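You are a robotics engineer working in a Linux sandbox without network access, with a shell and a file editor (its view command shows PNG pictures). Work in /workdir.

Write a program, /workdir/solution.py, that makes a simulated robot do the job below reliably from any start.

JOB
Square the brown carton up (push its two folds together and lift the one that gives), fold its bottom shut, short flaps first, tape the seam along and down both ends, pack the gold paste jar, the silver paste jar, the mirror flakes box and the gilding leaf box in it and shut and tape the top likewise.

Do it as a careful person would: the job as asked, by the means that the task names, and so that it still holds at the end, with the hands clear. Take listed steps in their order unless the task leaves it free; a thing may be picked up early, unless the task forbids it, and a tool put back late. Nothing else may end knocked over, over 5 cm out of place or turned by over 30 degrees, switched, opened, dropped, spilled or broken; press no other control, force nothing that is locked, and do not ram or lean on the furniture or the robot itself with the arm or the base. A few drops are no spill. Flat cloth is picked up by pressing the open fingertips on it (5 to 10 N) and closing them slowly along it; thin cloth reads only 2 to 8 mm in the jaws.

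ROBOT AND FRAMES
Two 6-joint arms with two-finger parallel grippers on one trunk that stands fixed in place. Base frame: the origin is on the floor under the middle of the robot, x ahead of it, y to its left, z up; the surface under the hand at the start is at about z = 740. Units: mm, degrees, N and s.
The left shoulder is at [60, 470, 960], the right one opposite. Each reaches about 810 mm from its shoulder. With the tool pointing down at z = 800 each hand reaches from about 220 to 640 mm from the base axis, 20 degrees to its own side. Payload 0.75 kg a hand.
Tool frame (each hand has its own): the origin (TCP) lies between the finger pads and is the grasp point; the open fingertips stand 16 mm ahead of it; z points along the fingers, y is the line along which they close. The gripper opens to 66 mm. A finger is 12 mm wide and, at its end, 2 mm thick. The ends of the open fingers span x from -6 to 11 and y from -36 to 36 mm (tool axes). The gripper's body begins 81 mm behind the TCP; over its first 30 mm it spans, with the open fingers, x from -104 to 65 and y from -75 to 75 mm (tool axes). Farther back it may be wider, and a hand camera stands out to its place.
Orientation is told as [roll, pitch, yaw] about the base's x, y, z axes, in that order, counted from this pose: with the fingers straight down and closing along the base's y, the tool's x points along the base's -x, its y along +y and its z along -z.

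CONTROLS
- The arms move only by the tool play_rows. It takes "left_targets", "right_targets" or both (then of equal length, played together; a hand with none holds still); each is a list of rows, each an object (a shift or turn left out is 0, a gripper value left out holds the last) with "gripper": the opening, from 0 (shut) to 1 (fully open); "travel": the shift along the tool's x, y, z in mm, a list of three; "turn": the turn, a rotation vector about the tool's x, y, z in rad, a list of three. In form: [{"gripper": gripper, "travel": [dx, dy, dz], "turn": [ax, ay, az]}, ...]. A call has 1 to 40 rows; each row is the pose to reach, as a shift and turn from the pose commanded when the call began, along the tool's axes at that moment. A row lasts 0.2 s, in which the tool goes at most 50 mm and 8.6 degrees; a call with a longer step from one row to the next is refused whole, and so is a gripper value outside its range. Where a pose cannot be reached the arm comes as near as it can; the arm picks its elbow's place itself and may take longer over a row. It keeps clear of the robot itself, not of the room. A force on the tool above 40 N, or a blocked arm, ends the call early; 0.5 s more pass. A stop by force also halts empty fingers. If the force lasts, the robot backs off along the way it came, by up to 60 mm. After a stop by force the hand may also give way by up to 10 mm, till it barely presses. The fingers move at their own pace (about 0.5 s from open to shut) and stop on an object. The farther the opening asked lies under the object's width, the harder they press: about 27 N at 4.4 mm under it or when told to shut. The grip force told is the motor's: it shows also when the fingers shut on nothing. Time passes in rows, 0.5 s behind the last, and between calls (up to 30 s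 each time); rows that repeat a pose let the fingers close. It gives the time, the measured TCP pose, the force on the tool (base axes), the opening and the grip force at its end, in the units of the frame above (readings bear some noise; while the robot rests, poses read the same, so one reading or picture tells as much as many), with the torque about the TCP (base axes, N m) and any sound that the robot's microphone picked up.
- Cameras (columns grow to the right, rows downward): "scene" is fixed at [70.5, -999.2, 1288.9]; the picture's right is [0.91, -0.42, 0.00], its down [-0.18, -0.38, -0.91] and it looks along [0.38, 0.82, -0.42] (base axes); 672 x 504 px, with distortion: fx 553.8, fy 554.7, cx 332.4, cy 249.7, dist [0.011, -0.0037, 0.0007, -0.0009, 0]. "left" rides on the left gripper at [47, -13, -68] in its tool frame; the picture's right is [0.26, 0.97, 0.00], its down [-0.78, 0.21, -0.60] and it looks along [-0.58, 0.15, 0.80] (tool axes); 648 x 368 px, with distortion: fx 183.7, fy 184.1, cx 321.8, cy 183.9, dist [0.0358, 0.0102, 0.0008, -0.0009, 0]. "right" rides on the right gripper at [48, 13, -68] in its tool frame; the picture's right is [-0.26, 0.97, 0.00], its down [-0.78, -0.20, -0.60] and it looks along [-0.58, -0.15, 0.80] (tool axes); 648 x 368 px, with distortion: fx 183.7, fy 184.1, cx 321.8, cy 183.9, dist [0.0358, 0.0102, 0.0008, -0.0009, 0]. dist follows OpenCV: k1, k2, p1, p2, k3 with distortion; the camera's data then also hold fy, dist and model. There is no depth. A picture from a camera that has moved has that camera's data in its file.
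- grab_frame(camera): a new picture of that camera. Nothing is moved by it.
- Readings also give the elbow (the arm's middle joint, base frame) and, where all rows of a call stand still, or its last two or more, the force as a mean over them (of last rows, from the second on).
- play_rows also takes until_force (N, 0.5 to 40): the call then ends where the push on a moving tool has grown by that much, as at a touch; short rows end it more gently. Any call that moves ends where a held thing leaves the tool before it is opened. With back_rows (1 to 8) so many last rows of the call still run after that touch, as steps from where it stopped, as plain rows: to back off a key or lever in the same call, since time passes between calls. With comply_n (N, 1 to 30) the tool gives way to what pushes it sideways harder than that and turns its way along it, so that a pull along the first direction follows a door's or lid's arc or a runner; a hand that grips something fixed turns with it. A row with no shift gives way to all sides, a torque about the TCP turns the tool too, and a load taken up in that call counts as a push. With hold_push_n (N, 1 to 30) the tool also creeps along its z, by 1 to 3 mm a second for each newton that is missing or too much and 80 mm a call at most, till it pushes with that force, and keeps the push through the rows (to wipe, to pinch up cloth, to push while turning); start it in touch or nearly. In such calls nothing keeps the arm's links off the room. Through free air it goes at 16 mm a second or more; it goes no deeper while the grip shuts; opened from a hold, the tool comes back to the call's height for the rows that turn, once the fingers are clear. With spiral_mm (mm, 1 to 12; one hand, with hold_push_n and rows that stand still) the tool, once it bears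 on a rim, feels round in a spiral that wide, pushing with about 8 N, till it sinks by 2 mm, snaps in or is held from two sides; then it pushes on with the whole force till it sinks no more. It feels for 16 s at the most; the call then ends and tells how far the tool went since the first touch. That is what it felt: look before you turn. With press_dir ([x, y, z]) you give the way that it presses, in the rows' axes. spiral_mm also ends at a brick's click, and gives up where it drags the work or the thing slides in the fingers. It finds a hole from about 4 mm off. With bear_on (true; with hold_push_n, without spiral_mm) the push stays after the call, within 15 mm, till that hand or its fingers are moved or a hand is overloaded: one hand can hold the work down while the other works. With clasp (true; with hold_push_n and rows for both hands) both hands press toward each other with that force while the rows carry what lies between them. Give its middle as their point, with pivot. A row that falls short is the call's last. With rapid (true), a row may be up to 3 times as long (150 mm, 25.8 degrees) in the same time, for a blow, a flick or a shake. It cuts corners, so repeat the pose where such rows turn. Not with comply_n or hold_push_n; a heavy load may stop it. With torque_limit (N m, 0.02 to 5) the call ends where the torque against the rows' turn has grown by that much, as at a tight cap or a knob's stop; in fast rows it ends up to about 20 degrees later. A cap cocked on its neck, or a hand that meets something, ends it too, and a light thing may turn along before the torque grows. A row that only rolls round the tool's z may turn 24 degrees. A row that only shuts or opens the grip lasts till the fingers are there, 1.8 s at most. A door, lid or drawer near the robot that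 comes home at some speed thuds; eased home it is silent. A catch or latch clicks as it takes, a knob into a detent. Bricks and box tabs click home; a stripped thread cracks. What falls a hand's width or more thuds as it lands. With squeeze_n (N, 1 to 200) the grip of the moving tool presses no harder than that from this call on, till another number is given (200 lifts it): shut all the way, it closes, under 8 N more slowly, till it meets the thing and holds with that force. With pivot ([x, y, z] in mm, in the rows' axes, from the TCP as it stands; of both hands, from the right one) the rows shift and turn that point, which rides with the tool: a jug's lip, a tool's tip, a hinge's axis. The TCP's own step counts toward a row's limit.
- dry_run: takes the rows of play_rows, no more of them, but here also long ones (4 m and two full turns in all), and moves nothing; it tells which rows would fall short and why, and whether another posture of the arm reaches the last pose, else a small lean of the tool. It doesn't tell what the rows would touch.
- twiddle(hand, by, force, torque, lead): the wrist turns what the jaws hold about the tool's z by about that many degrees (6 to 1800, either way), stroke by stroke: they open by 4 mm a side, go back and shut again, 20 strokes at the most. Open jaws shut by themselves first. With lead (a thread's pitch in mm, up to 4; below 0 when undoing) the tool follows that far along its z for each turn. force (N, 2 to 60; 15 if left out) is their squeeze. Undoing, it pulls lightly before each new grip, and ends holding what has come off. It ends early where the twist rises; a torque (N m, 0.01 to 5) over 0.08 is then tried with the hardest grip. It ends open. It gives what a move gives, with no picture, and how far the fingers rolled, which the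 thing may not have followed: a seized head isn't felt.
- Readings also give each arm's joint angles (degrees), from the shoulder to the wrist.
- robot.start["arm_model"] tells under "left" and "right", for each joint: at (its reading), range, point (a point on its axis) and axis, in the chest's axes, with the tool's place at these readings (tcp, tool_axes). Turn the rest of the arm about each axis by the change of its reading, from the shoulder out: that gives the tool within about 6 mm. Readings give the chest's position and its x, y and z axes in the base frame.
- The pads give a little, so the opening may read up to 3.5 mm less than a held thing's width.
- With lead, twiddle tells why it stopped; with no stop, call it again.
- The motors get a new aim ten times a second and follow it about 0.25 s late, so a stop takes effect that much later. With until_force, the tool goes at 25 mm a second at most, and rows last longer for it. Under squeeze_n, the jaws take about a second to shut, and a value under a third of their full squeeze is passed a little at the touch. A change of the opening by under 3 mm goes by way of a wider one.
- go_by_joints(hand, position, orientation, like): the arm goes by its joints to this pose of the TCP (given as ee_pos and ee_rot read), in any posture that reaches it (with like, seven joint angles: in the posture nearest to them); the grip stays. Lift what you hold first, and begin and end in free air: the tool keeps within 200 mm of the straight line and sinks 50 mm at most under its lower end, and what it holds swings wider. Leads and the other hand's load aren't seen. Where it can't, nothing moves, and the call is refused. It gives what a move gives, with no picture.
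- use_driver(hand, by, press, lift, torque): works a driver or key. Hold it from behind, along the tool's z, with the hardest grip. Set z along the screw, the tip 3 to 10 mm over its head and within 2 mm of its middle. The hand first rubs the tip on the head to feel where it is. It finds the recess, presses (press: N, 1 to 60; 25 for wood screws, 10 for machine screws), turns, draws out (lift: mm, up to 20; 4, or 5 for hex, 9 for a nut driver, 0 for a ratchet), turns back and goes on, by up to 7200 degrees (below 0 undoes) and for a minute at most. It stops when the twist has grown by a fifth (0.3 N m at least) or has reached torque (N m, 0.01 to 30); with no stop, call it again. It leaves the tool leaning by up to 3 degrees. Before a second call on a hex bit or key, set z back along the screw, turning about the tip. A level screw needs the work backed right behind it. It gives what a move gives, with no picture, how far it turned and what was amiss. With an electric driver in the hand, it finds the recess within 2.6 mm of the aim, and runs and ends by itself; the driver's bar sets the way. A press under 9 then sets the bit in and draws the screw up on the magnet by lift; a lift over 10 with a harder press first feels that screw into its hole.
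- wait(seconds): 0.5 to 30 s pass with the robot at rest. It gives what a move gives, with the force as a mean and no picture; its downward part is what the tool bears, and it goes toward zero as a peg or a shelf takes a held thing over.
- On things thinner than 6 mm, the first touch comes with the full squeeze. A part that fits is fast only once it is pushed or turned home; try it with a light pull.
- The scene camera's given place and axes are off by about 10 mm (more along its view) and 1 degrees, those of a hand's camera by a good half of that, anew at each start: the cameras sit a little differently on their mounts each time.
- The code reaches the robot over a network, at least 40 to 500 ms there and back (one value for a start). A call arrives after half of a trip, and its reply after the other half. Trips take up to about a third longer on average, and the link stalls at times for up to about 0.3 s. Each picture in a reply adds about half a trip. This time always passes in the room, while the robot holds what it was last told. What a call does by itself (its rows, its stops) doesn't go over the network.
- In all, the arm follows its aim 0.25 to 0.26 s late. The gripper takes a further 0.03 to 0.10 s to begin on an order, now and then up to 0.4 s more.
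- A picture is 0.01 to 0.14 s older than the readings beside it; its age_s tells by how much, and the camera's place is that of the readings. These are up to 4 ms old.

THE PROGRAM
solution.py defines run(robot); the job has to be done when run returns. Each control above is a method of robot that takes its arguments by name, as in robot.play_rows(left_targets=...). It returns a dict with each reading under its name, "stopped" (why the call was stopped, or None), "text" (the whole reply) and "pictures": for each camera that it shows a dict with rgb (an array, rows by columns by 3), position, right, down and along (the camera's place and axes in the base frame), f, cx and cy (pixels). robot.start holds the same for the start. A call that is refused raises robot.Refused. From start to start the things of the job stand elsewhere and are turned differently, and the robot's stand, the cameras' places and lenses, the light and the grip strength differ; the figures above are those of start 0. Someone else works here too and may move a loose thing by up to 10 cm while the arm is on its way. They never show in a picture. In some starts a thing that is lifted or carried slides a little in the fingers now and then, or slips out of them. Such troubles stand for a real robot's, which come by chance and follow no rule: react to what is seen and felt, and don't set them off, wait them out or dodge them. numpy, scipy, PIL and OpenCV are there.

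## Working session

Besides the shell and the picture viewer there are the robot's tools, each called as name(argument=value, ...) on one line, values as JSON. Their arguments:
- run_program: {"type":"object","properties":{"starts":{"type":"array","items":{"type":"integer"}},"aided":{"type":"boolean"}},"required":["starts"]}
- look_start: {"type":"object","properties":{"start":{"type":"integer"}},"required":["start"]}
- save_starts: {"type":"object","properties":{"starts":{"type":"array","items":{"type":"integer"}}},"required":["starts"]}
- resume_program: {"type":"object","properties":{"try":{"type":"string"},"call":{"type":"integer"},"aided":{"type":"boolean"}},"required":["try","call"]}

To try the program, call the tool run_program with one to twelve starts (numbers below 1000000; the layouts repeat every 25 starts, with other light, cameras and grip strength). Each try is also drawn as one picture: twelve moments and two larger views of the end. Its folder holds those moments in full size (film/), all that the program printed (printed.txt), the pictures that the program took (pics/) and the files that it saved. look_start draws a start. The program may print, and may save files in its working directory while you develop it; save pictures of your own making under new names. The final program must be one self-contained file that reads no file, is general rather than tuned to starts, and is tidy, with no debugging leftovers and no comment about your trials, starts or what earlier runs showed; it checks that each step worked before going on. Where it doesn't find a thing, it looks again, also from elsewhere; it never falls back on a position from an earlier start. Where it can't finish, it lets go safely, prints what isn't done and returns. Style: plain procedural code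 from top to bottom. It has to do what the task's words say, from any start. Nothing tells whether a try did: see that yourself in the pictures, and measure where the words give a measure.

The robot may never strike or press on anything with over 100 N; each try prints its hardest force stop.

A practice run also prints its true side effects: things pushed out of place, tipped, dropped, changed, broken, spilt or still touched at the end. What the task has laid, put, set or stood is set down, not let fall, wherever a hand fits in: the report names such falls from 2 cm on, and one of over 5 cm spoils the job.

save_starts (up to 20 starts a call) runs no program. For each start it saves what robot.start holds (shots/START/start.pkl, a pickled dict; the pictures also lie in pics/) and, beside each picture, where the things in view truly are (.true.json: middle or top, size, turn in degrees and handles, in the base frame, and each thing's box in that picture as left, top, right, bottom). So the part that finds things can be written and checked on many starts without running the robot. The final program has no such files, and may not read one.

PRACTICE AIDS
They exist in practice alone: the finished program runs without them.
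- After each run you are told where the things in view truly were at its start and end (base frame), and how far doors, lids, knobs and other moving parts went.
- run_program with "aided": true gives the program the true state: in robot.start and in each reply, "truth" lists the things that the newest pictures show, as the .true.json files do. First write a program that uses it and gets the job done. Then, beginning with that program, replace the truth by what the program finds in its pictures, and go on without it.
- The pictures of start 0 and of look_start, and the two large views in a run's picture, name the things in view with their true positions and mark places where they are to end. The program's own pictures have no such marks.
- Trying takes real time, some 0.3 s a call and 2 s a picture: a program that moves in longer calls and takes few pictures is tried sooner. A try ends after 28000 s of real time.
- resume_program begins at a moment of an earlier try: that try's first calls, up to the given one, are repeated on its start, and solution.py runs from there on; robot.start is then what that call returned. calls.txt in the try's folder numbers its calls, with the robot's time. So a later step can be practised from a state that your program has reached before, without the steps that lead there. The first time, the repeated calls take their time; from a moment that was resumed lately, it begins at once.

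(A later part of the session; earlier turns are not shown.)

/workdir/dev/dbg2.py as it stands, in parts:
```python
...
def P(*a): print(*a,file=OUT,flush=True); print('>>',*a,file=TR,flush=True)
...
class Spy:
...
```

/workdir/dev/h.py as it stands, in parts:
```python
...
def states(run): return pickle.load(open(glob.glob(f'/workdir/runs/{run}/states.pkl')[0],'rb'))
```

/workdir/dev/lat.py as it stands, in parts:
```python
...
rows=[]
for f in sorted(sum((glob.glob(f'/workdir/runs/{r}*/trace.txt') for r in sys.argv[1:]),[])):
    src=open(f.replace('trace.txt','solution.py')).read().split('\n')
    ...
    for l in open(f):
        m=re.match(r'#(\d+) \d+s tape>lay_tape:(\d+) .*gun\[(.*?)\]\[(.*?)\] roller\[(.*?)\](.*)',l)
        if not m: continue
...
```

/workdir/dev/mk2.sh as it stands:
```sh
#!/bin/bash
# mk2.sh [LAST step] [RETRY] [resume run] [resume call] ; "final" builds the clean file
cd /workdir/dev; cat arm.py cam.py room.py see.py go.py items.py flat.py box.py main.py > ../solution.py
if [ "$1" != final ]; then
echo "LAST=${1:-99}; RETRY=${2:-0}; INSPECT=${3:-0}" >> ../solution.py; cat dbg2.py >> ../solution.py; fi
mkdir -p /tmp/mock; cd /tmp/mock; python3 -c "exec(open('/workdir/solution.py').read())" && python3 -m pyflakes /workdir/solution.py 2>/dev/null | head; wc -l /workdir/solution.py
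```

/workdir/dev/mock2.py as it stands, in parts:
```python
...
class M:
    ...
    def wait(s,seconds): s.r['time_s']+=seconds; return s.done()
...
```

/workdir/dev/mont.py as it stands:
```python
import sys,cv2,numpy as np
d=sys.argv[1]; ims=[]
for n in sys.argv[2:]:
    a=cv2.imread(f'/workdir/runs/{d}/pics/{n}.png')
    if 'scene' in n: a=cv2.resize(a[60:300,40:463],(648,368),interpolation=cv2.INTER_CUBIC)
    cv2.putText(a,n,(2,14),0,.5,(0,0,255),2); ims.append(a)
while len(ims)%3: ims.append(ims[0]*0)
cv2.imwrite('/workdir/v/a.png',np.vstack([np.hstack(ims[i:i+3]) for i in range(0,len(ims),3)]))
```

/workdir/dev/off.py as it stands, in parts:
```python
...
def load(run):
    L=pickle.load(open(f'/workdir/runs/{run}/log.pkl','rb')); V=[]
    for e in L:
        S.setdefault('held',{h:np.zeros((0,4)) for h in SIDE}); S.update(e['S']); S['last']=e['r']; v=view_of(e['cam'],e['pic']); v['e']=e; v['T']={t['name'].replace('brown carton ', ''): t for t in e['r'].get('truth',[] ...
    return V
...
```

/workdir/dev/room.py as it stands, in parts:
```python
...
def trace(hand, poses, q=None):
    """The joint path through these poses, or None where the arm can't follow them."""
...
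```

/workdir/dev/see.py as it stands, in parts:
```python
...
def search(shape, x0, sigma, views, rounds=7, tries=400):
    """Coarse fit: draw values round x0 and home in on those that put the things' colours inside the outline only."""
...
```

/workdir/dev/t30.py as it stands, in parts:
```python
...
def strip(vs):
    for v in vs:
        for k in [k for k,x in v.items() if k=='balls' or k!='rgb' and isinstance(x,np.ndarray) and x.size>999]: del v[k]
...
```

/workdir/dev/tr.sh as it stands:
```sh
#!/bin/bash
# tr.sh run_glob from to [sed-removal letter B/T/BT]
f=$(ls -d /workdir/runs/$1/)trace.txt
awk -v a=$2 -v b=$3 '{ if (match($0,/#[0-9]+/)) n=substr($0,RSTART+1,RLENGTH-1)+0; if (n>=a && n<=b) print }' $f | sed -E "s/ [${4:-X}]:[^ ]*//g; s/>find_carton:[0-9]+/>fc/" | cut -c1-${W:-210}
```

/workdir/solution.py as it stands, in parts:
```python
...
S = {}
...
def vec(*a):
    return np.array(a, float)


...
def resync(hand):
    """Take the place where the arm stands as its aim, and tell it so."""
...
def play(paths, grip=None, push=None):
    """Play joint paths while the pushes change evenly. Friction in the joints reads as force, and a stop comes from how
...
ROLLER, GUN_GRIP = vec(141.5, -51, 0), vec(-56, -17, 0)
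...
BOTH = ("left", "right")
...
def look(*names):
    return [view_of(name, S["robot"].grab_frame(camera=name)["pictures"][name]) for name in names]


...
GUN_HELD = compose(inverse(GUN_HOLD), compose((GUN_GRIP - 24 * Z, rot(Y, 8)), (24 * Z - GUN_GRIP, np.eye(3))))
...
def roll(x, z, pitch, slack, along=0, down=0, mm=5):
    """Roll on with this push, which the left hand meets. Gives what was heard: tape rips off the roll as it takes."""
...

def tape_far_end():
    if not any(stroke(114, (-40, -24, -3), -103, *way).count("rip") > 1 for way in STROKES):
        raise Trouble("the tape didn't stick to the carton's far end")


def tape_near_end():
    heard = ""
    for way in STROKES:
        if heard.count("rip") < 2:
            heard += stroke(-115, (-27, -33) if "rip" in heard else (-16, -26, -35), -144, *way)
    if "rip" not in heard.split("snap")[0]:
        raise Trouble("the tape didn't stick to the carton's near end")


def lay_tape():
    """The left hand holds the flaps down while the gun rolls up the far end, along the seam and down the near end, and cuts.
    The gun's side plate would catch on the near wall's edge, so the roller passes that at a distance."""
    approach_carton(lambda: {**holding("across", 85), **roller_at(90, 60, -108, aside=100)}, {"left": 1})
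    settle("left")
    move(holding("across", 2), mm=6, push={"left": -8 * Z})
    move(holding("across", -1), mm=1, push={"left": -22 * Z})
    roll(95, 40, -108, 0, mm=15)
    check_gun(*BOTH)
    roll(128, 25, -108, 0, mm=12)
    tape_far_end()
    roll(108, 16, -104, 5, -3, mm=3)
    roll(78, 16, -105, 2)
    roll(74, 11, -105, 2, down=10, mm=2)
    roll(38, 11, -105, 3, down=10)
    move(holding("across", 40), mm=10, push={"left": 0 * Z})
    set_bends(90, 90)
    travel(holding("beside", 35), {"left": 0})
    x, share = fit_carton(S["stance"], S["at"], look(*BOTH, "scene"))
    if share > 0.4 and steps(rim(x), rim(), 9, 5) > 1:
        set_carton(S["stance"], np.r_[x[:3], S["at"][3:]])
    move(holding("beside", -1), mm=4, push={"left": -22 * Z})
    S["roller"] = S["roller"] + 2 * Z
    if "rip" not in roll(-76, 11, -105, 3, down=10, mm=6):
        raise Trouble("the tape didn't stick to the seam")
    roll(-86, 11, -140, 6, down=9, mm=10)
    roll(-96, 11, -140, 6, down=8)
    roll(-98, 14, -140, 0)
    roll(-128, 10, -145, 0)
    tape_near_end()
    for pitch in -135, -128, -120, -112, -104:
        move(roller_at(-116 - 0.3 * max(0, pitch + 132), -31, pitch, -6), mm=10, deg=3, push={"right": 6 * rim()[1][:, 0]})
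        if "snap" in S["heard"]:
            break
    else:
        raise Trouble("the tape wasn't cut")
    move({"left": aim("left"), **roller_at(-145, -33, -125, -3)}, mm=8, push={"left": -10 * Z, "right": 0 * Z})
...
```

```bash
cd /workdir/dev; cp final_065.py ../solution.py; W=250 ./tr.sh 067_start303 290 330 BT; cd /workdir/runs; for f in $(grep -l -E 'STOPPED.*(lay_tape|put_gun_back|get_clear).*left the tool' 0[5-6]*/out.txt); do d=$(dirname $f); n=$(grep -E 'STOPPED.*(lay_tape|put_gun_back|get_clear).*left the tool' $f | head -1 | sed -E 's/#([0-9]+).*/\1/'); echo "--- $d $n"; W=230 ../dev/tr.sh $d $((n-3)) $n BT | grep -v -E 'JOINTS|STOPPED'; done; grep -h -o -E 'take_gun:[0-9]+ .*w2[0-9]\.[0-9]g[0-9]+' 06*/trace.txt | sed -E 's/.*g([0-9]+)$/\1/' | sort -n | uniq -c | tr '\n' ' '
```

```text
>> #293 JOINTS  right [-21 -16 99 23 73 110] [52 -17 108 1 58 -2]
#293 500s  C[405 -33 -8 90 116 0] gun[8 0 1][0 4 -4] roller[259 -366 173]  
#294 501s  C[405 -33 -8 90 116 0] gun[7 0 1][0 4 -4] roller[258 -367 171]  
#297 503s  R[414 -566 1128]e[0 -1 -2]F[-5 3 -8]w21.8 q99 C[405 -33 -8 90 116 0] gun[8 0 1][-2 3 -4] roller[282 -428 189]  
>> #299 heard  thud
#299 504s  R[415 -596 1130]e[1 1 2]F[-4 4 -3]w11.8 q99 C[405 -33 -8 90 116 0]  thud
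>> #301 STOPPED  stopped in row 1 (right hand): the held thing left the tool; the commanded pose is now the measured one
#301 506s  R[416 -597 1130]e[-14 1 29]F[1 -1 0]w0.0 q99 C[405 -33 -8 90 116 0]  
#302 506s  C[405 -33 -8 90 116 0]  
#303 507s  C[405 -33 -8 90 116 0]  
--- 053_start77 656
#653 1197s >get_clear:1777 L[312 -9 914]e[1 0 -2]F[2 -6 -4]w65.5 q95 C[355 -23 -20 89 47 0] gun[-1 1 1][-2 0 6] roller[95 -8 -30]  
#654 1199s >get_clear:1777 R[459 -76 1085]e[-1 3 -6]F[-1 0 -8]w22.0 q77 C[354 -23 -20 89 47 0] gun[0 1 1][1 0 5] roller[103 -34 35]  
>> #655 heard get_>put_gun_back:1576 snap, thud
#655 1208s get_>put_gun_back:1576 R[365 -404 1165]e[-9 143 345]F[5 0 4]w0.0 q109 C[354 -23 -20 89 47 0] gun[143 251 -290][54 -21 -32] roller[237 -211 -67]  snap, thud
#656 1209s get_>put_gun_back:1576 R[365 -404 1164]e[-10 143 344]F[0 -1 0]w0.0 q109 C[354 -23 -20 89 47 0] gun[143 250 -291][54 -21 -31] roller[237 -211 -67]  
--- 055_start106 206
#203 357s tape>take_gun:1626 R[322 -635 804]e[-1 -1 -1]F[3 -4 -10]w21.4g31 q145 C[379 -37 -14 90 116 0] gun[-1 1 0][-1 3 0] roller[294 -528 -124]  
>>   #205 slid fit [2 0 1 0 4 0] 0.67
>>   #205 slid [0 0 0]  gun[-1 1 0][-2 3 0] roller[294 -528 -123]
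#206 360s tape>lay_tape:1689 L[312 94 1061]e[-32 119 54]F[3 -7 2]w65.9 q95 R[403 -602 866]e[-9 -471 -311]F[1 -1 3]w0.0 q135 C[379 -37 -14 90 116 0] gun[-76 50 -111][24 -3 -26] roller[298 -522 -136]  
--- 061_start188 470
#467 923s tape>take_gun:1687 R[388 -507 800]e[-4 2 -5]F[4 -1 -11]w21.6g32 q149 C[366 -38 -12 90 47 0] gun[-2 1 -2][1 -1 1] roller[322 -395 -53]  
>>   #469 slid fit [1 1 -12 2 2 0] 0.43
>>   #469 slid [1 0 -19]  gun[-2 1 -2][0 0 2] roller[321 -394 -53]
#470 928s tape>lay_tape:1759 L[313 79 993]e[-18 109 55]F[2 -8 2]w65.6 q99 R[450 -481 906]e[50 -332 -202]F[1 -1 3]w0.0 q140 C[366 -38 -12 90 47 0] gun[-76 -34 -144][-5 7 -5] roller[338 -405 -67]  
--- 064_start223 202
#199 304s tape>take_gun:1760 R[387 -695 802]e[-4 3 -3]F[3 -3 -10]w21.7g26 q119 C[390 -28 -16 90 116 0] gun[0 0 -1][0 0 1] roller[356 -525 -122]  
>>   #201 slid fit [-2 1 6 -2 3 1] 0.54
>>   #201 slid [-1 0 -3]  gun[0 0 -1][0 0 1] roller[356 -525 -122]
#202 307s tape>lay_tape:1832 L[329 87 1053]e[-26 105 45]F[3 -8 2]w65.6 q93 R[483 -616 890]e[61 -489 -286]F[1 -2 3]w0.0 q111 C[390 -28 -16 90 116 0] gun[-66 65 -141][30 -11 -21] roller[357 -471 -136]  
--- 066_start303 293
#290 487s >get_clear:1986 L[399 74 979]e[0 0 0]F[6 -3 -2]w0.0 q103 C[403 -33 -9 90 116 0] gun[5 -6 -2][3 -3 -7] roller[-120 -7 -47]  
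#291 490s >get_clear:1986 R[96 7 1077]e[0 0 -1]F[1 0 -8]w22.4 q102 C[405 -33 -8 90 116 0] gun[5 -6 -4][3 -3 -6] roller[-162 -30 10]  
>> #292 heard get_>put_gun_back:1768 snap
#292 499s get_>put_gun_back:1768 R[416 -532 1126]e[-24 75 313]F[-4 2 -8]w21.8 q99 C[405 -33 -8 90 116 0] gun[8 0 1][1 4 -4] roller[260 -367 171]  snap
>> #293 heard get_>put_gun_back:1768 thud
#293 502s get_>put_gun_back:1768 R[454 -598 1049]e[14 9 237]F[1 0 -4]w0.0 q107 C[405 -33 -8 90 116 0]  thud
      1 19       5 20       5 21       9 22       1 23       4 24       4 25       9 26      10 27       7 28       7 29       6 30      10 31      50 32      49 33 
```

```bash
cd /workdir/dev; grep -E 'TROUBLE|STOPPED|slid |thud' ../runs/053_start77/out.txt | cut -c1-170 | tail -12; ./mk2.sh 99 1 0; cat > exp_gun.py <<'E'

def run(robot):
    k,st=pickle.load(open('/workdir/runs/066_start303/states.pkl','rb'))[224]
    r=Spy(robot); NC[0]=292
    S.update(st,robot=r,last=robot.start,heard='')
    S["holds"]["right"], S["slid"], S["roller"] = "gun", np.zeros(3), vec(-1,0,-8)
    S["gun's place"]=S["gun"]
    p, R = GUN_HELD
    S["load"]["right"], S["point"]["right"] = (0.45, p + 20 * R[:, 0]), p + R @ ROLLER
    S["held"]["right"] = np.array([np.r_[p + R @ vec(x, y, 0), r] for x, y, r in ((-135, -17, 22), (36, 8, 58), (125, -40, 36))])
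    S["grip"]["right"]=S["grip"]["left"]=0
    for h in BOTH: resync(h)
    P('g',S['last']['right_grasp_force'])
    S['last']=r.wait(seconds=5); P('g',S['last']['right_grasp_force'])
    q0,q1=vec(-22,-16,99,23,73,110),vec(-36,-13,99,34,73,119)
    try:
        for t in .3,.5,.6,.7,.8,.9,1,1.1:
            play({'right':[q0+(q1-q0)*t]}); P('g',S['last']['right_grasp_force'],S['last']['right_ft_torque']); look('right')
    except Trouble as e: print(e)
E
cat exp_gun.py >> ../solution.py
```

```text
TROUBLE Trouble('the tape tore off early') [('tape_seam', 1672), ('lay_tape', 1637), ('press_on_wall', 1623), ('roll', 1614)]
  #516 slid [1 0 -2]  gun[-5 2 -3][0 0 1] roller[363 -416 -52]
  #525 slid [0 0 -9]  gun[-2 0 0][-1 -1 1] roller[143 -62 -43]
TROUBLE Trouble('the tape tore off early') [('tape_seam', 1672), ('lay_tape', 1637), ('press_on_wall', 1623), ('roll', 1614)]
  #574 slid [1 0 -4]  gun[-6 3 -3][1 0 0] roller[366 -432 -50]
  #583 slid [0 0 -11]  gun[1 0 0][1 2 0] roller[142 -56 -41]
TROUBLE Trouble('the tape tore off early') [('tape_seam', 1672), ('lay_tape', 1637), ('press_on_wall', 1623), ('roll', 1614)]
  #636 slid [1 0 -6]  gun[-5 2 -4][0 0 2] roller[364 -422 -54]
  #645 slid [0 0 -10]  gun[-2 0 0][0 0 2] roller[146 -68 -45]
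TROUBLE Trouble('the tape tore off early') [('tape_seam', 1672), ('lay_tape', 1637), ('press_on_wall', 1623), ('roll', 1614)]
#655 heard get_>put_gun_back:1576 snap, thud
#656 STOPPED get_>put_gun_back:1576 stopped in row 1 (right hand): the held thing left the tool; the commanded pose is now the measured one
2158 /workdir/solution.py
```

resume_program(try="066_start303", call=292, aided=true)

```text
start 303: the program ran to its end; ended at 518 s after 19 calls; force stops 0; side effects: kit gun is still touched; picture: runs/068_start303/film.png
truly, at the start (base frame, mm): brown carton middle [456.0, -247.0, 742.0], turned -28.0 degrees; gold paste jar middle [372.0, -47.0, 758.0], turned 172.0 degrees; brown carton inside top [437.0, -282.0, 813.0], turned -28.0 degrees; silver paste jar middle [566.0, -46.0, 758.0], turned 27.0 degrees; mirror flakes box middle [453.0, -38.0, 757.0], turned -89.0 degrees; gilding leaf box middle [463.0, 127.0, 754.0], turned -19.0 degrees; brown carton left bottom flap middle [393.0, -302.0, 748.0], turned to 0.0 degrees (shut 90.0, open 0.0); brown carton front bottom flap middle [418.0, -319.0, 742.0], turned to 0.0 degrees (shut 90.0, open 0.0); brown carton left wall middle [429.0, -233.0, 748.0], turned to 2.0 degrees (shut 90.0, open 0.0); brown carton back bottom flap middle [542.0, -384.0, 751.0], turned to 0.0 degrees (shut 90.0, open 0.0); brown carton right bottom flap middle [571.0, -394.0, 744.0], turned to -0.0 degrees (shut 90.0, open 0.0); brown carton back wall middle [580.0, -312.0, 751.0], turned to 178.0 degrees (shut 90.0, open 0.0); red tape gun middle [501.0, -562.0, 769.0], turned 20.0 degrees; brown carton left top flap middle [465.0, -164.0, 748.0], turned to 0.0 degrees (shut 90.0,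 open 0.0); brown carton front top flap middle [493.0, -175.0, 742.0], turned to 0.0 degrees (shut 90.0, open 0.0); brown carton back top flap middle [617.0, -240.0, 751.0], turned to 0.0 degrees (shut 90.0, open 0.0)
truly, at the end (base frame, mm): brown carton middle [412.0, 41.0, 856.0], turned 172.0 degrees; gold paste jar middle [547.0, 202.0, 758.0], turned -158.0 degrees; brown carton inside top [402.0, -30.0, 896.0], turned 172.0 degrees; silver paste jar middle [587.0, -128.0, 758.0], turned 20.0 degrees; red tape gun middle [487.0, -560.0, 1131.0], turned 16.0 degrees; brown carton front bottom flap middle [407.0, 6.0, 902.0], turned to 90.4 degrees (shut 90.0, open 0.0); brown carton right bottom flap middle [338.0, -20.0, 897.0], turned to 91.4 degrees (shut 90.0, open 0.0); brown carton left bottom flap middle [469.0, -40.0, 897.0], turned to 92.3 degrees (shut 90.0, open 0.0); brown carton back bottom flap middle [399.0, -66.0, 902.0], turned to 90.2 degrees (shut 90.0, open 0.0); brown carton right wall middle [302.0, -16.0, 856.0], turned to 90.5 degrees (shut 90.0, open 0.0); brown carton left wall middle [504.0, -44.0, 856.0], turned to 90.5 degrees (shut 90.0, open 0.0); brown carton back wall middle [394.0, -101.0, 856.0], turned to 89.5 degrees (shut 90.0, open 0.0); brown carton right top flap middle [302.0, -16.0, 779.0], turned to 0.0 degrees (shut 90.0, open 0.0); brown carton left top flap middle [504.0, -44.0, 779.0], turned to 0.0 degrees (shut 90.0, open 0.0); brown carton back top flap middle [394.0, -101.0, 775.0], turned to 0.0 degrees (shut 90.0, open 0.0); mirror ring middle [480.0, -795.0, 744.0], turned -90.0 degrees
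truly, parts that move: brown carton left bottom flap turns from 90 (shut) to 0 (open) degrees: 0 at the start, 0 to 92.3 on the way, 92.3 at the end; brown carton front bottom flap turns from 90 (shut) to 0 (open) degrees: 0 at the start, 0 to 90.4 on the way, 90.4 at the end; brown carton left wall turns from 90 (shut) to 0 (open) degrees: 2 at the start, 2 to 90.5 on the way, 90.5 at the end; brown carton back bottom flap turns from 90 (shut) to 0 (open) degrees: 0 at the start, 0 to 90.2 on the way, 90.2 at the end; brown carton right bottom flap turns from 90 (shut) to 0 (open) degrees: -0 at the start, -0 to 91.4 on the way, 91.4 at the end; brown carton back wall turns from 90 (shut) to 0 (open) degrees: 178 at the start, 89.5 to 178 on the way, 89.5 at the end; brown carton left top flap turns from 90 (shut) to 0 (open) degrees: 0 at the start, 0 to 0 on the way, 0 at the end; brown carton front top flap turns from 90 (shut) to 0 (open) degrees: 0 at the start, 0 to 0 on the way, 0 at the end
```

```bash
cd /workdir/dev; cp final_065.py ../solution.py; W=250 ./tr.sh 068_start303 290 330 BT; ls ../runs/068_start303/*.jpg
```

```text
>> #293 JOINTS  right [-21 -16 99 23 73 110] [52 -17 108 1 58 -2]
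#293 500s  C[405 -33 -8 90 116 0] gun[8 0 1][0 4 -4] roller[260 -366 173]  
#294 501s  C[405 -33 -8 90 116 0] gun[7 0 1][0 4 -4] roller[258 -367 171]  
>> g 33.1
#295 506s  L[399 75 982]e[0 0 1]F[0 -1 0]w0.0 q103 R[416 -533 1125]e[0 0 0]F[-1 1 -5]w21.8 q99 C[405 -33 -8 90 116 0] gun[8 0 1][1 4 -4] roller[259 -367 170]  
>> g 32.6
#296 508s  R[416 -553 1126]e[0 -1 -2]F[-6 3 -8]w21.8 q99 C[405 -33 -8 90 116 0] gun[7 0 1][4 5 -4] roller[274 -406 173]  
>> g 33.2 [-0.42, 0.25, -0.05]
#298 509s  R[416 -565 1126]e[0 0 -1]F[-2 1 -5]w21.8 q99 C[405 -33 -8 90 116 0] gun[7 0 1][0 4 -4] roller[283 -427 185]  
>> g 33.2 [-0.27, 0.51, 0.14]
#300 510s  R[416 -572 1127]e[0 -1 -1]F[-3 1 -4]w21.8 q99 C[405 -33 -8 90 116 0] gun[7 1 1][3 5 -4] roller[287 -441 183]  
>> g 33.2 [-0.26, 0.51, 0.09]
#302 512s  R[416 -577 1126]e[0 0 -2]F[-3 2 -5]w21.8 q99 C[405 -33 -8 90 116 0] gun[7 0 1][2 5 -4] roller[291 -453 184]  
>> g 33.3 [-0.3, 0.45, 0.09]
#304 513s  R[416 -584 1126]e[1 -1 -1]F[-3 2 -5]w21.8 q99 C[405 -33 -8 90 116 0] gun[7 0 1][2 4 -4] roller[294 -465 187]  
>> g 33.0 [-0.29, 0.39, -0.03]
#306 514s  R[416 -591 1126]e[1 -1 -2]F[-4 4 -6]w21.8 q99 C[405 -33 -8 90 116 0] gun[7 1 1][1 4 -4] roller[297 -478 189]  
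>> g 32.9 [-0.26, 0.38, 0.04]
#308 516s  R[415 -597 1127]e[0 0 0]F[-3 2 -4]w21.8 q99 C[405 -33 -8 90 116 0] gun[7 1 1][0 4 -4] roller[300 -491 195]  
>> g 33.1 [-0.18, 0.55, 0.11]
#310 517s  R[414 -603 1128]e[1 0 0]F[-3 2 -3]w21.8 q99 C[405 -33 -8 90 116 0] gun[7 1 1][1 4 -4] roller[303 -503 196]  
>> g 32.8 [-0.22, 0.54, 0.12]
../runs/068_start303/s297_right.jpg
../runs/068_start303/s299_right.jpg
../runs/068_start303/s301_right.jpg
../runs/068_start303/s303_right.jpg
../runs/068_start303/s305_right.jpg
../runs/068_start303/s307_right.jpg
../runs/068_start303/s309_right.jpg
../runs/068_start303/s311_right.jpg
```

```bash
cd /workdir/dev; python3 - <<'E'
import re,glob,numpy as np
for key in 'tape>put_gun_back','get_>put_gun_back':
    A=[]
    for f in sorted(glob.glob('/workdir/runs/05[3-9]*/trace.txt')+glob.glob('/workdir/runs/06[0-6]*/trace.txt')):
        prev=''
        for l in open(f):
            if l.startswith('>>'): continue
            if key in l and key not in prev:
                m=re.search(r'R\[(.*?)\].*w([\d.]+) .*gun\[(.*?)\]\[(.*?)\]',l)
                if m and float(m[2])>15: A.append([*map(float,m[1].split()),float(m[2]),*map(float,m[3].split()),*map(float,m[4].split())])
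            prev=l
    A=np.array(A); np.set_printoptions(suppress=True,precision=1,linewidth=200); print(key,len(A)); print(np.percentile(A,[0,5,25,50,75,95,100],axis=0))
E
```

```text
tape>put_gun_back 124
[[ 333.  -715.   806.    20.8   -5.    -4.   -10.    -5.    -1.    -6. ]
 [ 357.1 -656.5  810.    21.6    0.    -3.    -4.    -2.     1.    -5. ]
 [ 375.  -596.5 1051.8   21.7    4.    -2.    -1.     0.     3.    -5. ]
 [ 396.5 -528.  1110.    21.8    5.     0.     0.     1.     3.    -4. ]
 [ 427.2 -452.8 1174.    21.8    7.     1.     1.     1.     4.    -2. ]
 [ 464.2 -404.9 1181.8   22.2   10.     2.     2.     2.     6.     0. ]
 [ 479.  -352.  1188.    22.8   16.     4.     3.     6.     9.     1. ]]
get_>put_gun_back 26
[[ 324.  -660.   809.    20.7   -6.    -5.   -43.    -5.    -1.    -5. ]
 [ 336.8 -600.2  826.5   21.6   -2.    -3.8   -5.2   -3.5   -1.    -4. ]
 [ 363.5 -532.8 1059.8   21.6   -0.8   -1.    -2.    -2.     0.    -2.8]
 [ 372.  -508.  1158.    21.8    2.     0.    -1.    -1.     3.     0.5]
 [ 412.  -434.2 1181.2   21.8    6.     1.     0.     1.     4.     4.8]
 [ 466.  -357.8 1216.5   22.    11.     3.     2.     4.     6.5    5. ]
 [ 474.   -54.  1218.    22.    11.     3.     6.     7.     7.     5. ]]
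```

```bash
cd /workdir/dev; cat cam.py
```

```text
def told_camera(pic):
    U, _, V = np.linalg.svd(np.column_stack([pic["right"], pic["down"], pic["along"]]))
    return vec(*pic["position"]), U @ V


def view_of(name, pic):
    view = dict(pic, name=name, seat=told_camera(pic), arms={h: (read_joints(h), width(h)) for h in SIDE})
    if name in SIDE:
        view["seat"] = compose(inverse(read_pose(name)), view["seat"])
        view["q"], view["width"] = view["arms"].pop(name)
    return view


def camera(view):
    name = view["name"]
    seat = nudge(view["seat"], S["mount"][name])
    return compose(pose_at(name, view["q"] + S["offset"][name]), seat) if name in SIDE else seat


def project(view, points, cam=None):
    p, R = cam or camera(view)
    c = (np.asarray(points, float) - p) @ R
    x, y = np.moveaxis(c[..., :2] / np.maximum(c[..., 2:], 1e-3), -1, 0)
    k1, k2, p1, p2 = view["dist"][:4]
    r = np.minimum(x * x + y * y, 9)
    x, y = np.clip(x, -9, 9), np.clip(y, -9, 9)
    d = 1 + k1 * r + k2 * r * r
    return np.stack([view["f"] * (x * d + 2 * p1 * x * y + p2 * (r + 2 * x * x)) + view["cx"],
                     view["fy"] * (y * d + p1 * (r + 2 * y * y) + 2 * p2 * x * y) + view["cy"]], -1)


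def rays(view, pixels):
    K = np.array([[view["f"], 0, view["cx"]], [0, view["fy"], view["cy"]], [0, 0, 1]])
    xy = cv2.undistortPointsIter(np.asarray(pixels, float).reshape(-1, 1, 2), K, vec(*view["dist"]), None, None, (3, 30, 1e-5))
    return np.c_[xy[:, 0], np.ones(len(xy))] @ camera(view)[1].T


def on_level(view, pixels, z):
    d, p = rays(view, pixels), camera(view)[0]
    return p + d * ((z - p[2]) / d[:, 2:])


def in_picture(view, pixels, margin=3):
    return ((pixels > margin) & (pixels < vec(*view["rgb"].shape[1::-1]) - 1 - margin)).all(-1)
```

```bash
cd /workdir/dev; cat > lat2.py <<'E'
import re,glob,sys,numpy as np
np.set_printoptions(suppress=True,precision=2,linewidth=220)
rows=[]
for f in sorted(sum((glob.glob(f'/workdir/runs/{r}*/trace.txt') for r in sys.argv[1:]),[])):
    src=open(f.replace('trace.txt','solution.py')).read().split('\n')
    cur={}
    for l in open(f):
        m=re.match(r'>>\s+#\d+ slid fit \[(.*?)\]',l)
        if m and cur: cur.setdefault('fit',list(map(int,m[1].split())))
        m=re.match(r'>>\s+#\d+ slid \[(.*?)\]',l)
        if m and cur: cur.setdefault('slid',list(map(int,m[1].split())))
        m=re.match(r'#(\d+) \d+s tape>lay_tape:(\d+) .*gun\[(.*?)\]\[(.*?)\] roller\[(.*?)\](.*)',l)
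        if not m: continue
        code=src[int(m[2])-1]; r=list(map(int,m[5].split())); g=list(map(int,m[4].split()))
        if 'roll(95, 40' in code:
            cur={'name':f.split('/')[-2],'n':m[1],'far':[],'near':[],'g0':g[1],'r0':r}; rows.append(cur)
        if not cur: continue
        if 'tape_far_end' in code: cur['far'].append(r+[m[6]])
        for k,p in dict(k='roll(108',j='roll(78',a='roll(74',b='roll(38',c='roll(-76',d='roll(-96',e='roll(-128').items():
            if p in code: cur[k]=r; cur['g'+k]=g[1]; cur['h'+k]=m[6]
        if 'tape_near_end' in code: cur['near'].append(r+[m[6]])
R=[c for c in rows if len(c['near'])>4]
A=np.array([[c['near'][4][1],c['near'][4][1]-c['b'][1],c['r0'][1],c['b'][1],c['g0'],c['gb'],c['ge'],c['fit'][4],c['fit'][2],c['slid'][2]] for c in R])
print('near, near-b, r0, b, g0, gb, ge, fit tilt, fit z, slid z'); print(A.mean(0)); print(A.std(0)); print(np.corrcoef(A.T)[:5])
for j in 7,9: print(j,np.polyfit(A[:,j],A[:,0],1),np.polyfit(A[:,j],A[:,2],1))
B=np.array([[c['far'][-1][2],*c['k'][::2],*c['j'][::2],c['a'][0],c['d'][0],c['near'][3][2]] for c in R]); print('z far, k x z, j x z, a x, d x, near z'); print(np.percentile(B,[0,5,50,95,100],axis=0))
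print('span far',np.sort(100-B[:,5]-B[:,0])[-8:],'span near',np.sort(100+B[:,6]-B[:,7])[-8:])
for c in rows:
    if any('snap' in c.get('h'+k,'') for k in 'kjabcde') or any('snap' in x[3] for x in c['near']): print(c['name'],c['n'],c['far'][-1],c.get('a'),c.get('d'),[x for x in c['near'] if x[3].strip()])
E
python3 lat2.py 058 059 06; cat see.py | sed -n 1,175p
```

```text
near, near-b, r0, b, g0, gb, ge, fit tilt, fit z, slid z
[ 3.    0.97 -5.48  2.03  0.33  0.78  0.52 -0.33 -4.05 -2.13]
[ 5.82  4.06 11.63  4.54  2.27  1.97  1.81  2.27  4.04  9.94]
[[ 1.    0.63 -0.05  0.72 -0.55 -0.4  -0.1  -0.61  0.38  0.62]
 [ 0.63  1.   -0.39 -0.09 -0.38 -0.36 -0.14 -0.35  0.2   0.34]
 [-0.05 -0.39  1.    0.29  0.28  0.28  0.36  0.19 -0.28 -0.21]
 [ 0.72 -0.09  0.29  1.   -0.37 -0.2  -0.01 -0.48  0.3   0.48]
 [-0.55 -0.38  0.28 -0.37  1.    0.93  0.81  0.95 -0.41 -0.93]]
7 [-1.56  2.48] [ 0.95 -5.16]
9 [0.36 3.77] [-0.24 -6.  ]
z far, k x z, j x z, a x, d x, near z
[[ -23.    80.     3.    69.    10.    68.  -111.   -31. ]
 [ -17.9   83.     5.    72.    10.    72.   -94.9  -29.9]
 [ -11.    99.    10.    82.    11.    80.   -89.   -24. ]
 [  -7.   107.    14.8   92.    15.    91.9  -82.   -18.1]
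 [  -1.   109.    15.    97.    16.    97.   -80.   -17. ]]
span far [37 37 38 38 39 39 41 44] span near [43 44 47 47 47 47 48 49]
066_start303 240 [115, -2, -14, '  rip'] [81, -2, 11] [-89, -13, 10] [[-118, -9, -30, '  snap, rip'], [-119, -9, -47, '  rip']]


def ramp(x, a, b):
    return np.clip((x - a) / (b - a), 0, 1)


def balance_colours(views):
    """Find the gains for red and blue that take each camera's colour cast out of the pale blue table."""
    points = GRID[20:100:2, 70:210:2] + TABLE * Z
    for name in S["mount"]:
        rgb = np.vstack([lookup(cv2.blur(v["rgb"], (5, 5)), project(v, points))[in_sight(v, points)] for v in views if v["name"] == name]) + 1.0
        rgb = rgb[(rgb.max(1) < 240) & (rgb.sum(1) > 200)]
        S["gain"][name] = 1, 1
        if len(rgb) > 100:
            r, g, b = rgb[np.argsort(rgb[:, 0] / rgb[:, 2])][len(rgb) // 10:len(rgb) // 2].mean(0)
            S["gain"][name] = np.clip([0.865 * g / r, 1.15 * g / b], 0.8, 1.25).tolist()


def likeness(view, name):
    """For each pixel, how much (0 to 255) its colour is that of the named thing. A name with "+" also takes the thing's glare."""
    if "table" not in view:
        r, g, b = np.moveaxis(cv2.GaussianBlur(view["rgb"].astype(np.float32), (0, 0), 0.7), -1, 0)
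        burnt = ramp(np.maximum(r, b), 240, 250)
        r, b = (c * (gain + (1 - gain) * burnt) for c, gain in zip((r, b), S["gain"][view["name"]]))
        light = r + g + b + 30
        warm, green = (r - b) / light, (g - (r + b) / 2) / light
        table = ramp(-warm, 0.02, 0.06) * np.maximum(ramp(np.abs(green), 0.035, 0.018), burnt)
        around = lambda a: cv2.blur(a * table, (61, 61)) / (cv2.blur(table, (61, 61)) + 0.01)
        paler = ramp(warm / np.minimum(around(warm), -0.02), 0.8, 0.55) * ramp(light / (around(light) + 1), 0.75, 0.95)
        brown = ramp(warm, 0.01, 0.08) * ramp(green, -0.03, -0.012) * np.maximum(ramp(green - 0.08 * warm, 0.035, 0.02), burnt)
        maps = {"table": np.maximum(table, burnt * ramp(warm, 0.02, 0)),
                "carton": np.maximum(brown, 0.55 * ramp(np.minimum(r, g), 232, 245) * ramp(warm, -0.014, -0.004)),
                "handle": ramp(warm, 0.08, 0.2) * ramp(-green, 0.04, 0.09),
                "roll": ramp(warm, 0.1, 0.24),
                "gold paste jar": ramp(warm, 0.01, 0.08) * np.interp(green - 0.08 * warm, [-0.03, -0.01, 0.008, 0.025], [0, 0.55, 0.6, 1]),
                "silver paste jar": paler * ramp(warm, 0.06, 0.03) * ramp(np.abs(green), 0.022, 0.012),
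                "mirror flakes box": ramp(-warm, 0.02, 0.06) * ramp(green - 0.02 * burnt, 0.012, 0.03),
                "gilding leaf box": ramp(-green, 0.02, 0.045) * ramp(warm, 0.1, 0.05), "glare": paler, "brown": brown}
        view.update({key: np.uint8(255 * values) for key, values in maps.items()})
    if name not in view:
        view[name] = np.maximum(view[name[:-1]], np.uint8(view["glare"] * (1 - view["brown"] / 255 * ("gold" not in name))))
    return view[name]


def lookup(image, pixels):
    h, w = image.shape[:2]
    return image[np.clip(pixels[..., 1] + 0.5, 0, h - 1).astype(int), np.clip(pixels[..., 0] + 0.5, 0, w - 1).astype(int)]


def cone(eye, points):
    """The corners on a convex part's outline as seen from the eye, and the inward normals of the planes through them."""
    d = points - eye
    c = d @ frame(unit(d).mean(0), vec(0.6, 0.7, 0.3))
    ring = cv2.convexHull((c[:, :2] / np.maximum(c[:, 2:], 1)).astype(np.float32), returnPoints=False)[:, 0]
    return ring, unit(np.cross(d[ring], d[np.roll(ring, -1)]))


def in_sight(view, points, margin=0.04):
    """Which points are in the picture and not behind fingers or arms."""
    cam = camera(view)
    d = unit(points - cam[0])
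    seen = in_picture(view, project(view, points, cam)) & (d @ cam[1][:, 2] > 0.3)
    if view["name"] in SIDE:
        p, R = pose_at(view["name"], view["q"] + S["offset"][view["name"]])
        finger = np.array([(x, view["width"] / 2 + y, z) for xs, ys, z in (((-2, 9), (0, 2), 16), ((-28, 28), (3, 28), -45),
                                                                           ((-28, 0), (3, 28), -70)) for x in xs for y in ys])
        for side in -1, 1:
            seen &= (d @ cone(cam[0], p + (finger * (1, side, 1)) @ R.T)[1].T < -margin).any(-1)
    if "balls" not in view:
        balls = [arm_balls(h, q + S["offset"][h], opening, view.get("held")) for h, (q, opening) in view["arms"].items()]
        view["balls"] = [np.concatenate(b) for b in zip(*balls)]
    centres, radii = view["balls"][0] - cam[0], view["balls"][1] + 4
    ahead = np.clip(d @ centres.T, 0, np.linalg.norm(points - cam[0], axis=-1, keepdims=True))
    return seen & ((centres**2).sum(1) - 2 * ahead * (d @ centres.T) + ahead**2 > radii**2).all(-1)


def outline(view, parts):
    """Points on the parts' visible outline: their weights on the parts' corners, outward normals in the picture, and names."""
    cam, points = camera(view), np.vstack([p for _, p in parts])
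    cones = [cone(cam[0], p) for _, p in parts]
    firsts = np.cumsum([0] + [len(p) for _, p in parts])
    rows = []
    for k, (ring, normals) in enumerate(cones):
        i, j = firsts[k] + ring, firsts[k] + np.roll(ring, -1)
        run = np.r_[0, np.cumsum(np.linalg.norm(unit(points[i] - cam[0]) - unit(points[j] - cam[0]), axis=1))]
        step = max(4 / view["f"], run[-1] / 40)
        at = np.interp(np.arange(step / 2, run[-1], step), run, np.arange(len(run)))
        e = at.astype(int)
        rows.append(np.c_[i[e], j[e], at - e, -normals[e], 0 * e + k])
    rows = np.vstack(rows)
    (i, j), t, out, owner = rows[:, :2].T.astype(int), rows[:, 2], rows[:, 3:6], rows[:, 6].astype(int)
    weights = np.eye(len(points))[i] * (1 - t[:, None]) + np.eye(len(points))[j] * t[:, None]
    spots, names = weights @ points, np.array([n for n, _ in parts])[owner]
    keep, far = in_sight(view, spots), np.linalg.norm(spots - cam[0], axis=1)
    for (name, part), (_, normals) in zip(parts, cones):
        matters = (names == name) | (np.linalg.norm(part.mean(0) - cam[0]) < far)
        for px in 0.3, 2, 4:
            keep &= ~(matters & ((unit(spots - cam[0]) + out * px / view["f"]) @ normals.T > 0).all(1))
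    here = project(view, spots, cam)
    normal = unit((project(view, spots + 0.2 * unit(points[j] - points[i]), cam) - here)[:, ::-1] * (1, -1))
    keep &= names != "other"
    return weights[keep], normal[keep], names[keep]


def linearise(shape, x, views):
    """For each view: the outline's pixels, how they change with x, their normals and names."""
    lines = [outline(view, shape(x)) for view in views]
    pixels = []
    for dx in np.vstack([np.eye(len(x)) * 0.05, 0 * x]):
        points = np.vstack([p for _, p in shape(x + dx)])
        pixels.append([project(view, line[0] @ points) for view, line in zip(views, lines)])
    return [(p[-1], np.stack([(q - p[-1]) / 0.05 for q in p[:-1]], -1)) + line[1:] for p, line in zip(zip(*pixels), lines)]


def likeness_at(view, names, pixels):
    values = np.zeros(pixels.shape[:-1], np.float32)
    for name in set(names):
        values[names == name] = lookup(likeness(view, name), pixels[names == name]) / 255
    return values


def search(shape, x0, sigma, views, rounds=7, tries=400):
    """Coarse fit: draw values round x0 and home in on those that put the things' colours inside the outline only."""
    random, x, spread = np.random.default_rng(0), x0, np.diag(sigma**2.0)
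    for k in range(rounds):
        dx = random.multivariate_normal(0 * x0, spread, tries)
        score = -(((x + dx - x0) / sigma)**2).sum(1) / 2
        for view, (pixels, J, normals, names) in zip(views, linearise(shape, x, views)):
            moved = pixels[:, None] + np.swapaxes(J @ dx.T, 1, 2)
            for px in (4, 10) if k < rounds / 2 else (2, 5):
                score += (likeness_at(view, names, moved - px * normals[:, None])
                          * (1 - likeness_at(view, names, moved + px * normals[:, None]))).sum(0)
        best = dx[np.argsort(-score)[:tries // 14]]
        x, spread = x + best.mean(0), 0.75 * np.cov(best.T) + 0.25 * spread
    return x


def edge_offsets(view, pixels, normals, names, reach):
    """How far along its normal each outline point is from the edge in the picture, and whether one was found."""
    s = np.arange(-reach - 4, reach + 4.1, 0.5)
    line = pixels[:, None] + s[:, None] * normals[:, None]
    like = likeness_at(view, names, line)
    step = correlate1d(like, np.r_[[1] * 6, 0, 0, 0, [-1] * 6] / 6, axis=1, mode="nearest")
    across = normals[:, None, ::-1] * (1, -1)
    colour = sum(cv2.remap(view["rgb"].astype(np.float32), (line + t * across).astype(np.float32), None, cv2.INTER_LINEAR) for t in (-1, 0, 1))
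    slope = np.linalg.norm(gaussian_filter1d(colour / 3, 1.2, axis=1, order=1), axis=2)
    slope_peak = (slope >= np.roll(slope, 1, 1)) & (slope >= np.roll(slope, -1, 1)) & (np.abs(s) <= reach)
    k = np.clip((slope_peak * np.sqrt(slope) * np.maximum(step, 0)**2 * np.exp(-(s / reach)**2)).argmax(1), 1, len(s) - 2)
    n = np.arange(len(k))
    a, b, c = slope[n, k - 1], slope[n, k], slope[n, k + 1]
    return s[k] + 0.25 * np.clip((c - a) / (2 * b - a - c + 1e-6), -1, 1), slope_peak[n, k] & (step[n, k] > 0.35)


def refine(shape, x, x0, sigma, views, reaches=(6, 3, 2.5)):
    """Fine fit to the edges in the pictures. Gives the values, and the share of the first thing's outline that was found;
    an edge is only missed where the table is behind it."""
    for reach in reaches:
        rows = []
        for view, (pixels, J, normals, names) in zip(views, linearise(shape, x, views)):
            if len(pixels):
                due = lookup(S["room"], cell_of(on_level(view, pixels, TABLE))) * (rays(view, pixels)[:, 2] < 0) > 10
                rows.append((np.einsum("ij,ijk->ik", normals, J), *edge_offsets(view, pixels, normals, names, reach), due, names))
        if not rows:
            return x, 0.0
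        A, miss, found, due, names = map(np.concatenate, zip(*rows))
        dx = 0 * x
        for scale in np.geomspace(reach / 2, 0.5, 6):
            w = found / (1 + ((miss - A @ dx) / scale)**2)
            dx = np.linalg.solve((A.T * w) @ A + np.diag(sigma**-2.0), (A.T * w) @ miss + (x0 - x) / sigma**2)
        x = x + dx
    own = names == shape(x)[0][0]
    good = own & found & (np.abs(miss - A @ dx) < 1.5)
    return x, good.sum() / ((good | own & due).sum() + 3)
```

```bash
cd /workdir/dev; cat >> lat2.py <<'E'
s=np.array([c['slid'][2] for c in R]); 
for n,v in dict(far=[c['far'][min(7,len(c['far'])-1)][1] for c in R],b=A[:,3],c=[c['c'][1] for c in R],d=[c['d'][1] for c in R],near=A[:,0]).items():
    p=np.polyfit(s,v,1); r=v-np.polyval(p,s); print(n,p,np.std(v).round(1),r.std().round(1),r.min().round(),r.max().round())
print({k:sum('rip' in c['h'+k] for c in R) for k in 'kjabcde'},len(R))
print('far first-stroke y vs takes',sorted((c['far'][min(7,len(c['far'])-1)][1],len(c['far'])) for c in rows if len(c['far'])>12))
E
python3 lat2.py 058 059 06 | tail -7; awk '$2>490 && $2<600' ../runs/065_start303/calls.txt | awk '{printf "%s:%s%s ",$1,$2,($4=="grab_frame"?"G":"")}'
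```

```text
far [0.23 3.27] 4.4 3.8 -10.0 11.0
b [0.22 2.5 ] 4.5 4.0 -10.0 9.0
c [0.24 4.33] 5.5 5.0 -17.0 12.0
d [0.22 1.34] 5.3 4.9 -16.0 13.0
near [0.36 3.77] 5.8 4.6 -11.0 15.0
{'k': 11, 'j': 1, 'a': 61, 'b': 63, 'c': 63, 'd': 42, 'e': 1} 63
far first-stroke y vs takes []
290:492.1 291:494.2 292:503.2 293:507.9 294:509.3 295:511.6 296:512.8 297:514.1 298:514.4G 299:522.0 300:522.2G 301:522.5G 302:522.9G 303:530.6 304:530.9G 305:531.2G 306:531.6G 307:533.1 308:534.7 309:535.6 310:537.0 311:538.1 312:542.5 313:544.3 314:546.0 315:552.0 316:552.2G 317:552.6G 318:552.9G 319:560.6 320:560.8G 321:562.0 322:563.3 323:564.3 324:565.2 325:566.5 326:567.9 327:570.2 328:570.5G 329:570.8G 330:580.3 331:586.3 332:586.5G 333:586.8G 334:587.2G 335:588.5 336:592.1 337:593.6 338:597.0 339:597.2G 340:597.5G 341:599.0 
```

```bash
cd /workdir/dev; awk '$1>=236 && $1<=302' ../runs/065_start303/calls.txt | awk '{printf "%s:%s%s ",$1,$2,($4=="grab_frame"?"G":"")}'; echo; cat ../runs/065_start303/pics/276_right.json | head -c 600; python3 mont.py 065_start303 265_right 266_scene 268_left 269_right 270_scene 275_left 276_right 312_left 314_scene
```

```text
236:405.0 237:405.2G 238:405.6G 239:405.9G 240:407.4 241:411.0 242:412.5 243:415.5 244:415.7G 245:416.1G 246:418.2 247:420.8 248:421.9 249:423.9 250:424.8 251:426.4 252:427.3 253:429.0 254:430.0 255:431.9 256:433.1 257:435.0 258:435.9 259:436.9 260:438.4 261:439.4 262:441.1 263:442.1 264:444.0 265:445.2 266:446.1 267:448.1 268:449.0 269:450.6 270:451.5 271:453.3 272:454.2 273:456.6 274:458.7 275:460.2 276:462.6 277:464.3 278:470.5 279:470.8G 280:471.1G 281:471.5G 282:474.4 283:475.4 284:480.0 285:480.9 286:484.5 287:485.8 288:487.2 289:489.9 290:492.1 291:494.2 292:503.2 293:507.9 294:509.3 295:511.6 296:512.8 297:514.1 298:514.4G 299:522.0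 300:522.2G 301:522.5G 302:522.9G 
{"position": [404.9, -114.1, 1163.2], "right": [-0.888, 0.4529, -0.0802], "down": [-0.0132, 0.149, 0.9887], "along": [0.4598, 0.879, -0.1263], "f": 183.7, "cx": 321.8, "cy": 183.9, "fy": 184.1, "dist": [0.0358, 0.0102, 0.0008, -0.0009, 0], "model": "radial", "age_s": 0.027}
```

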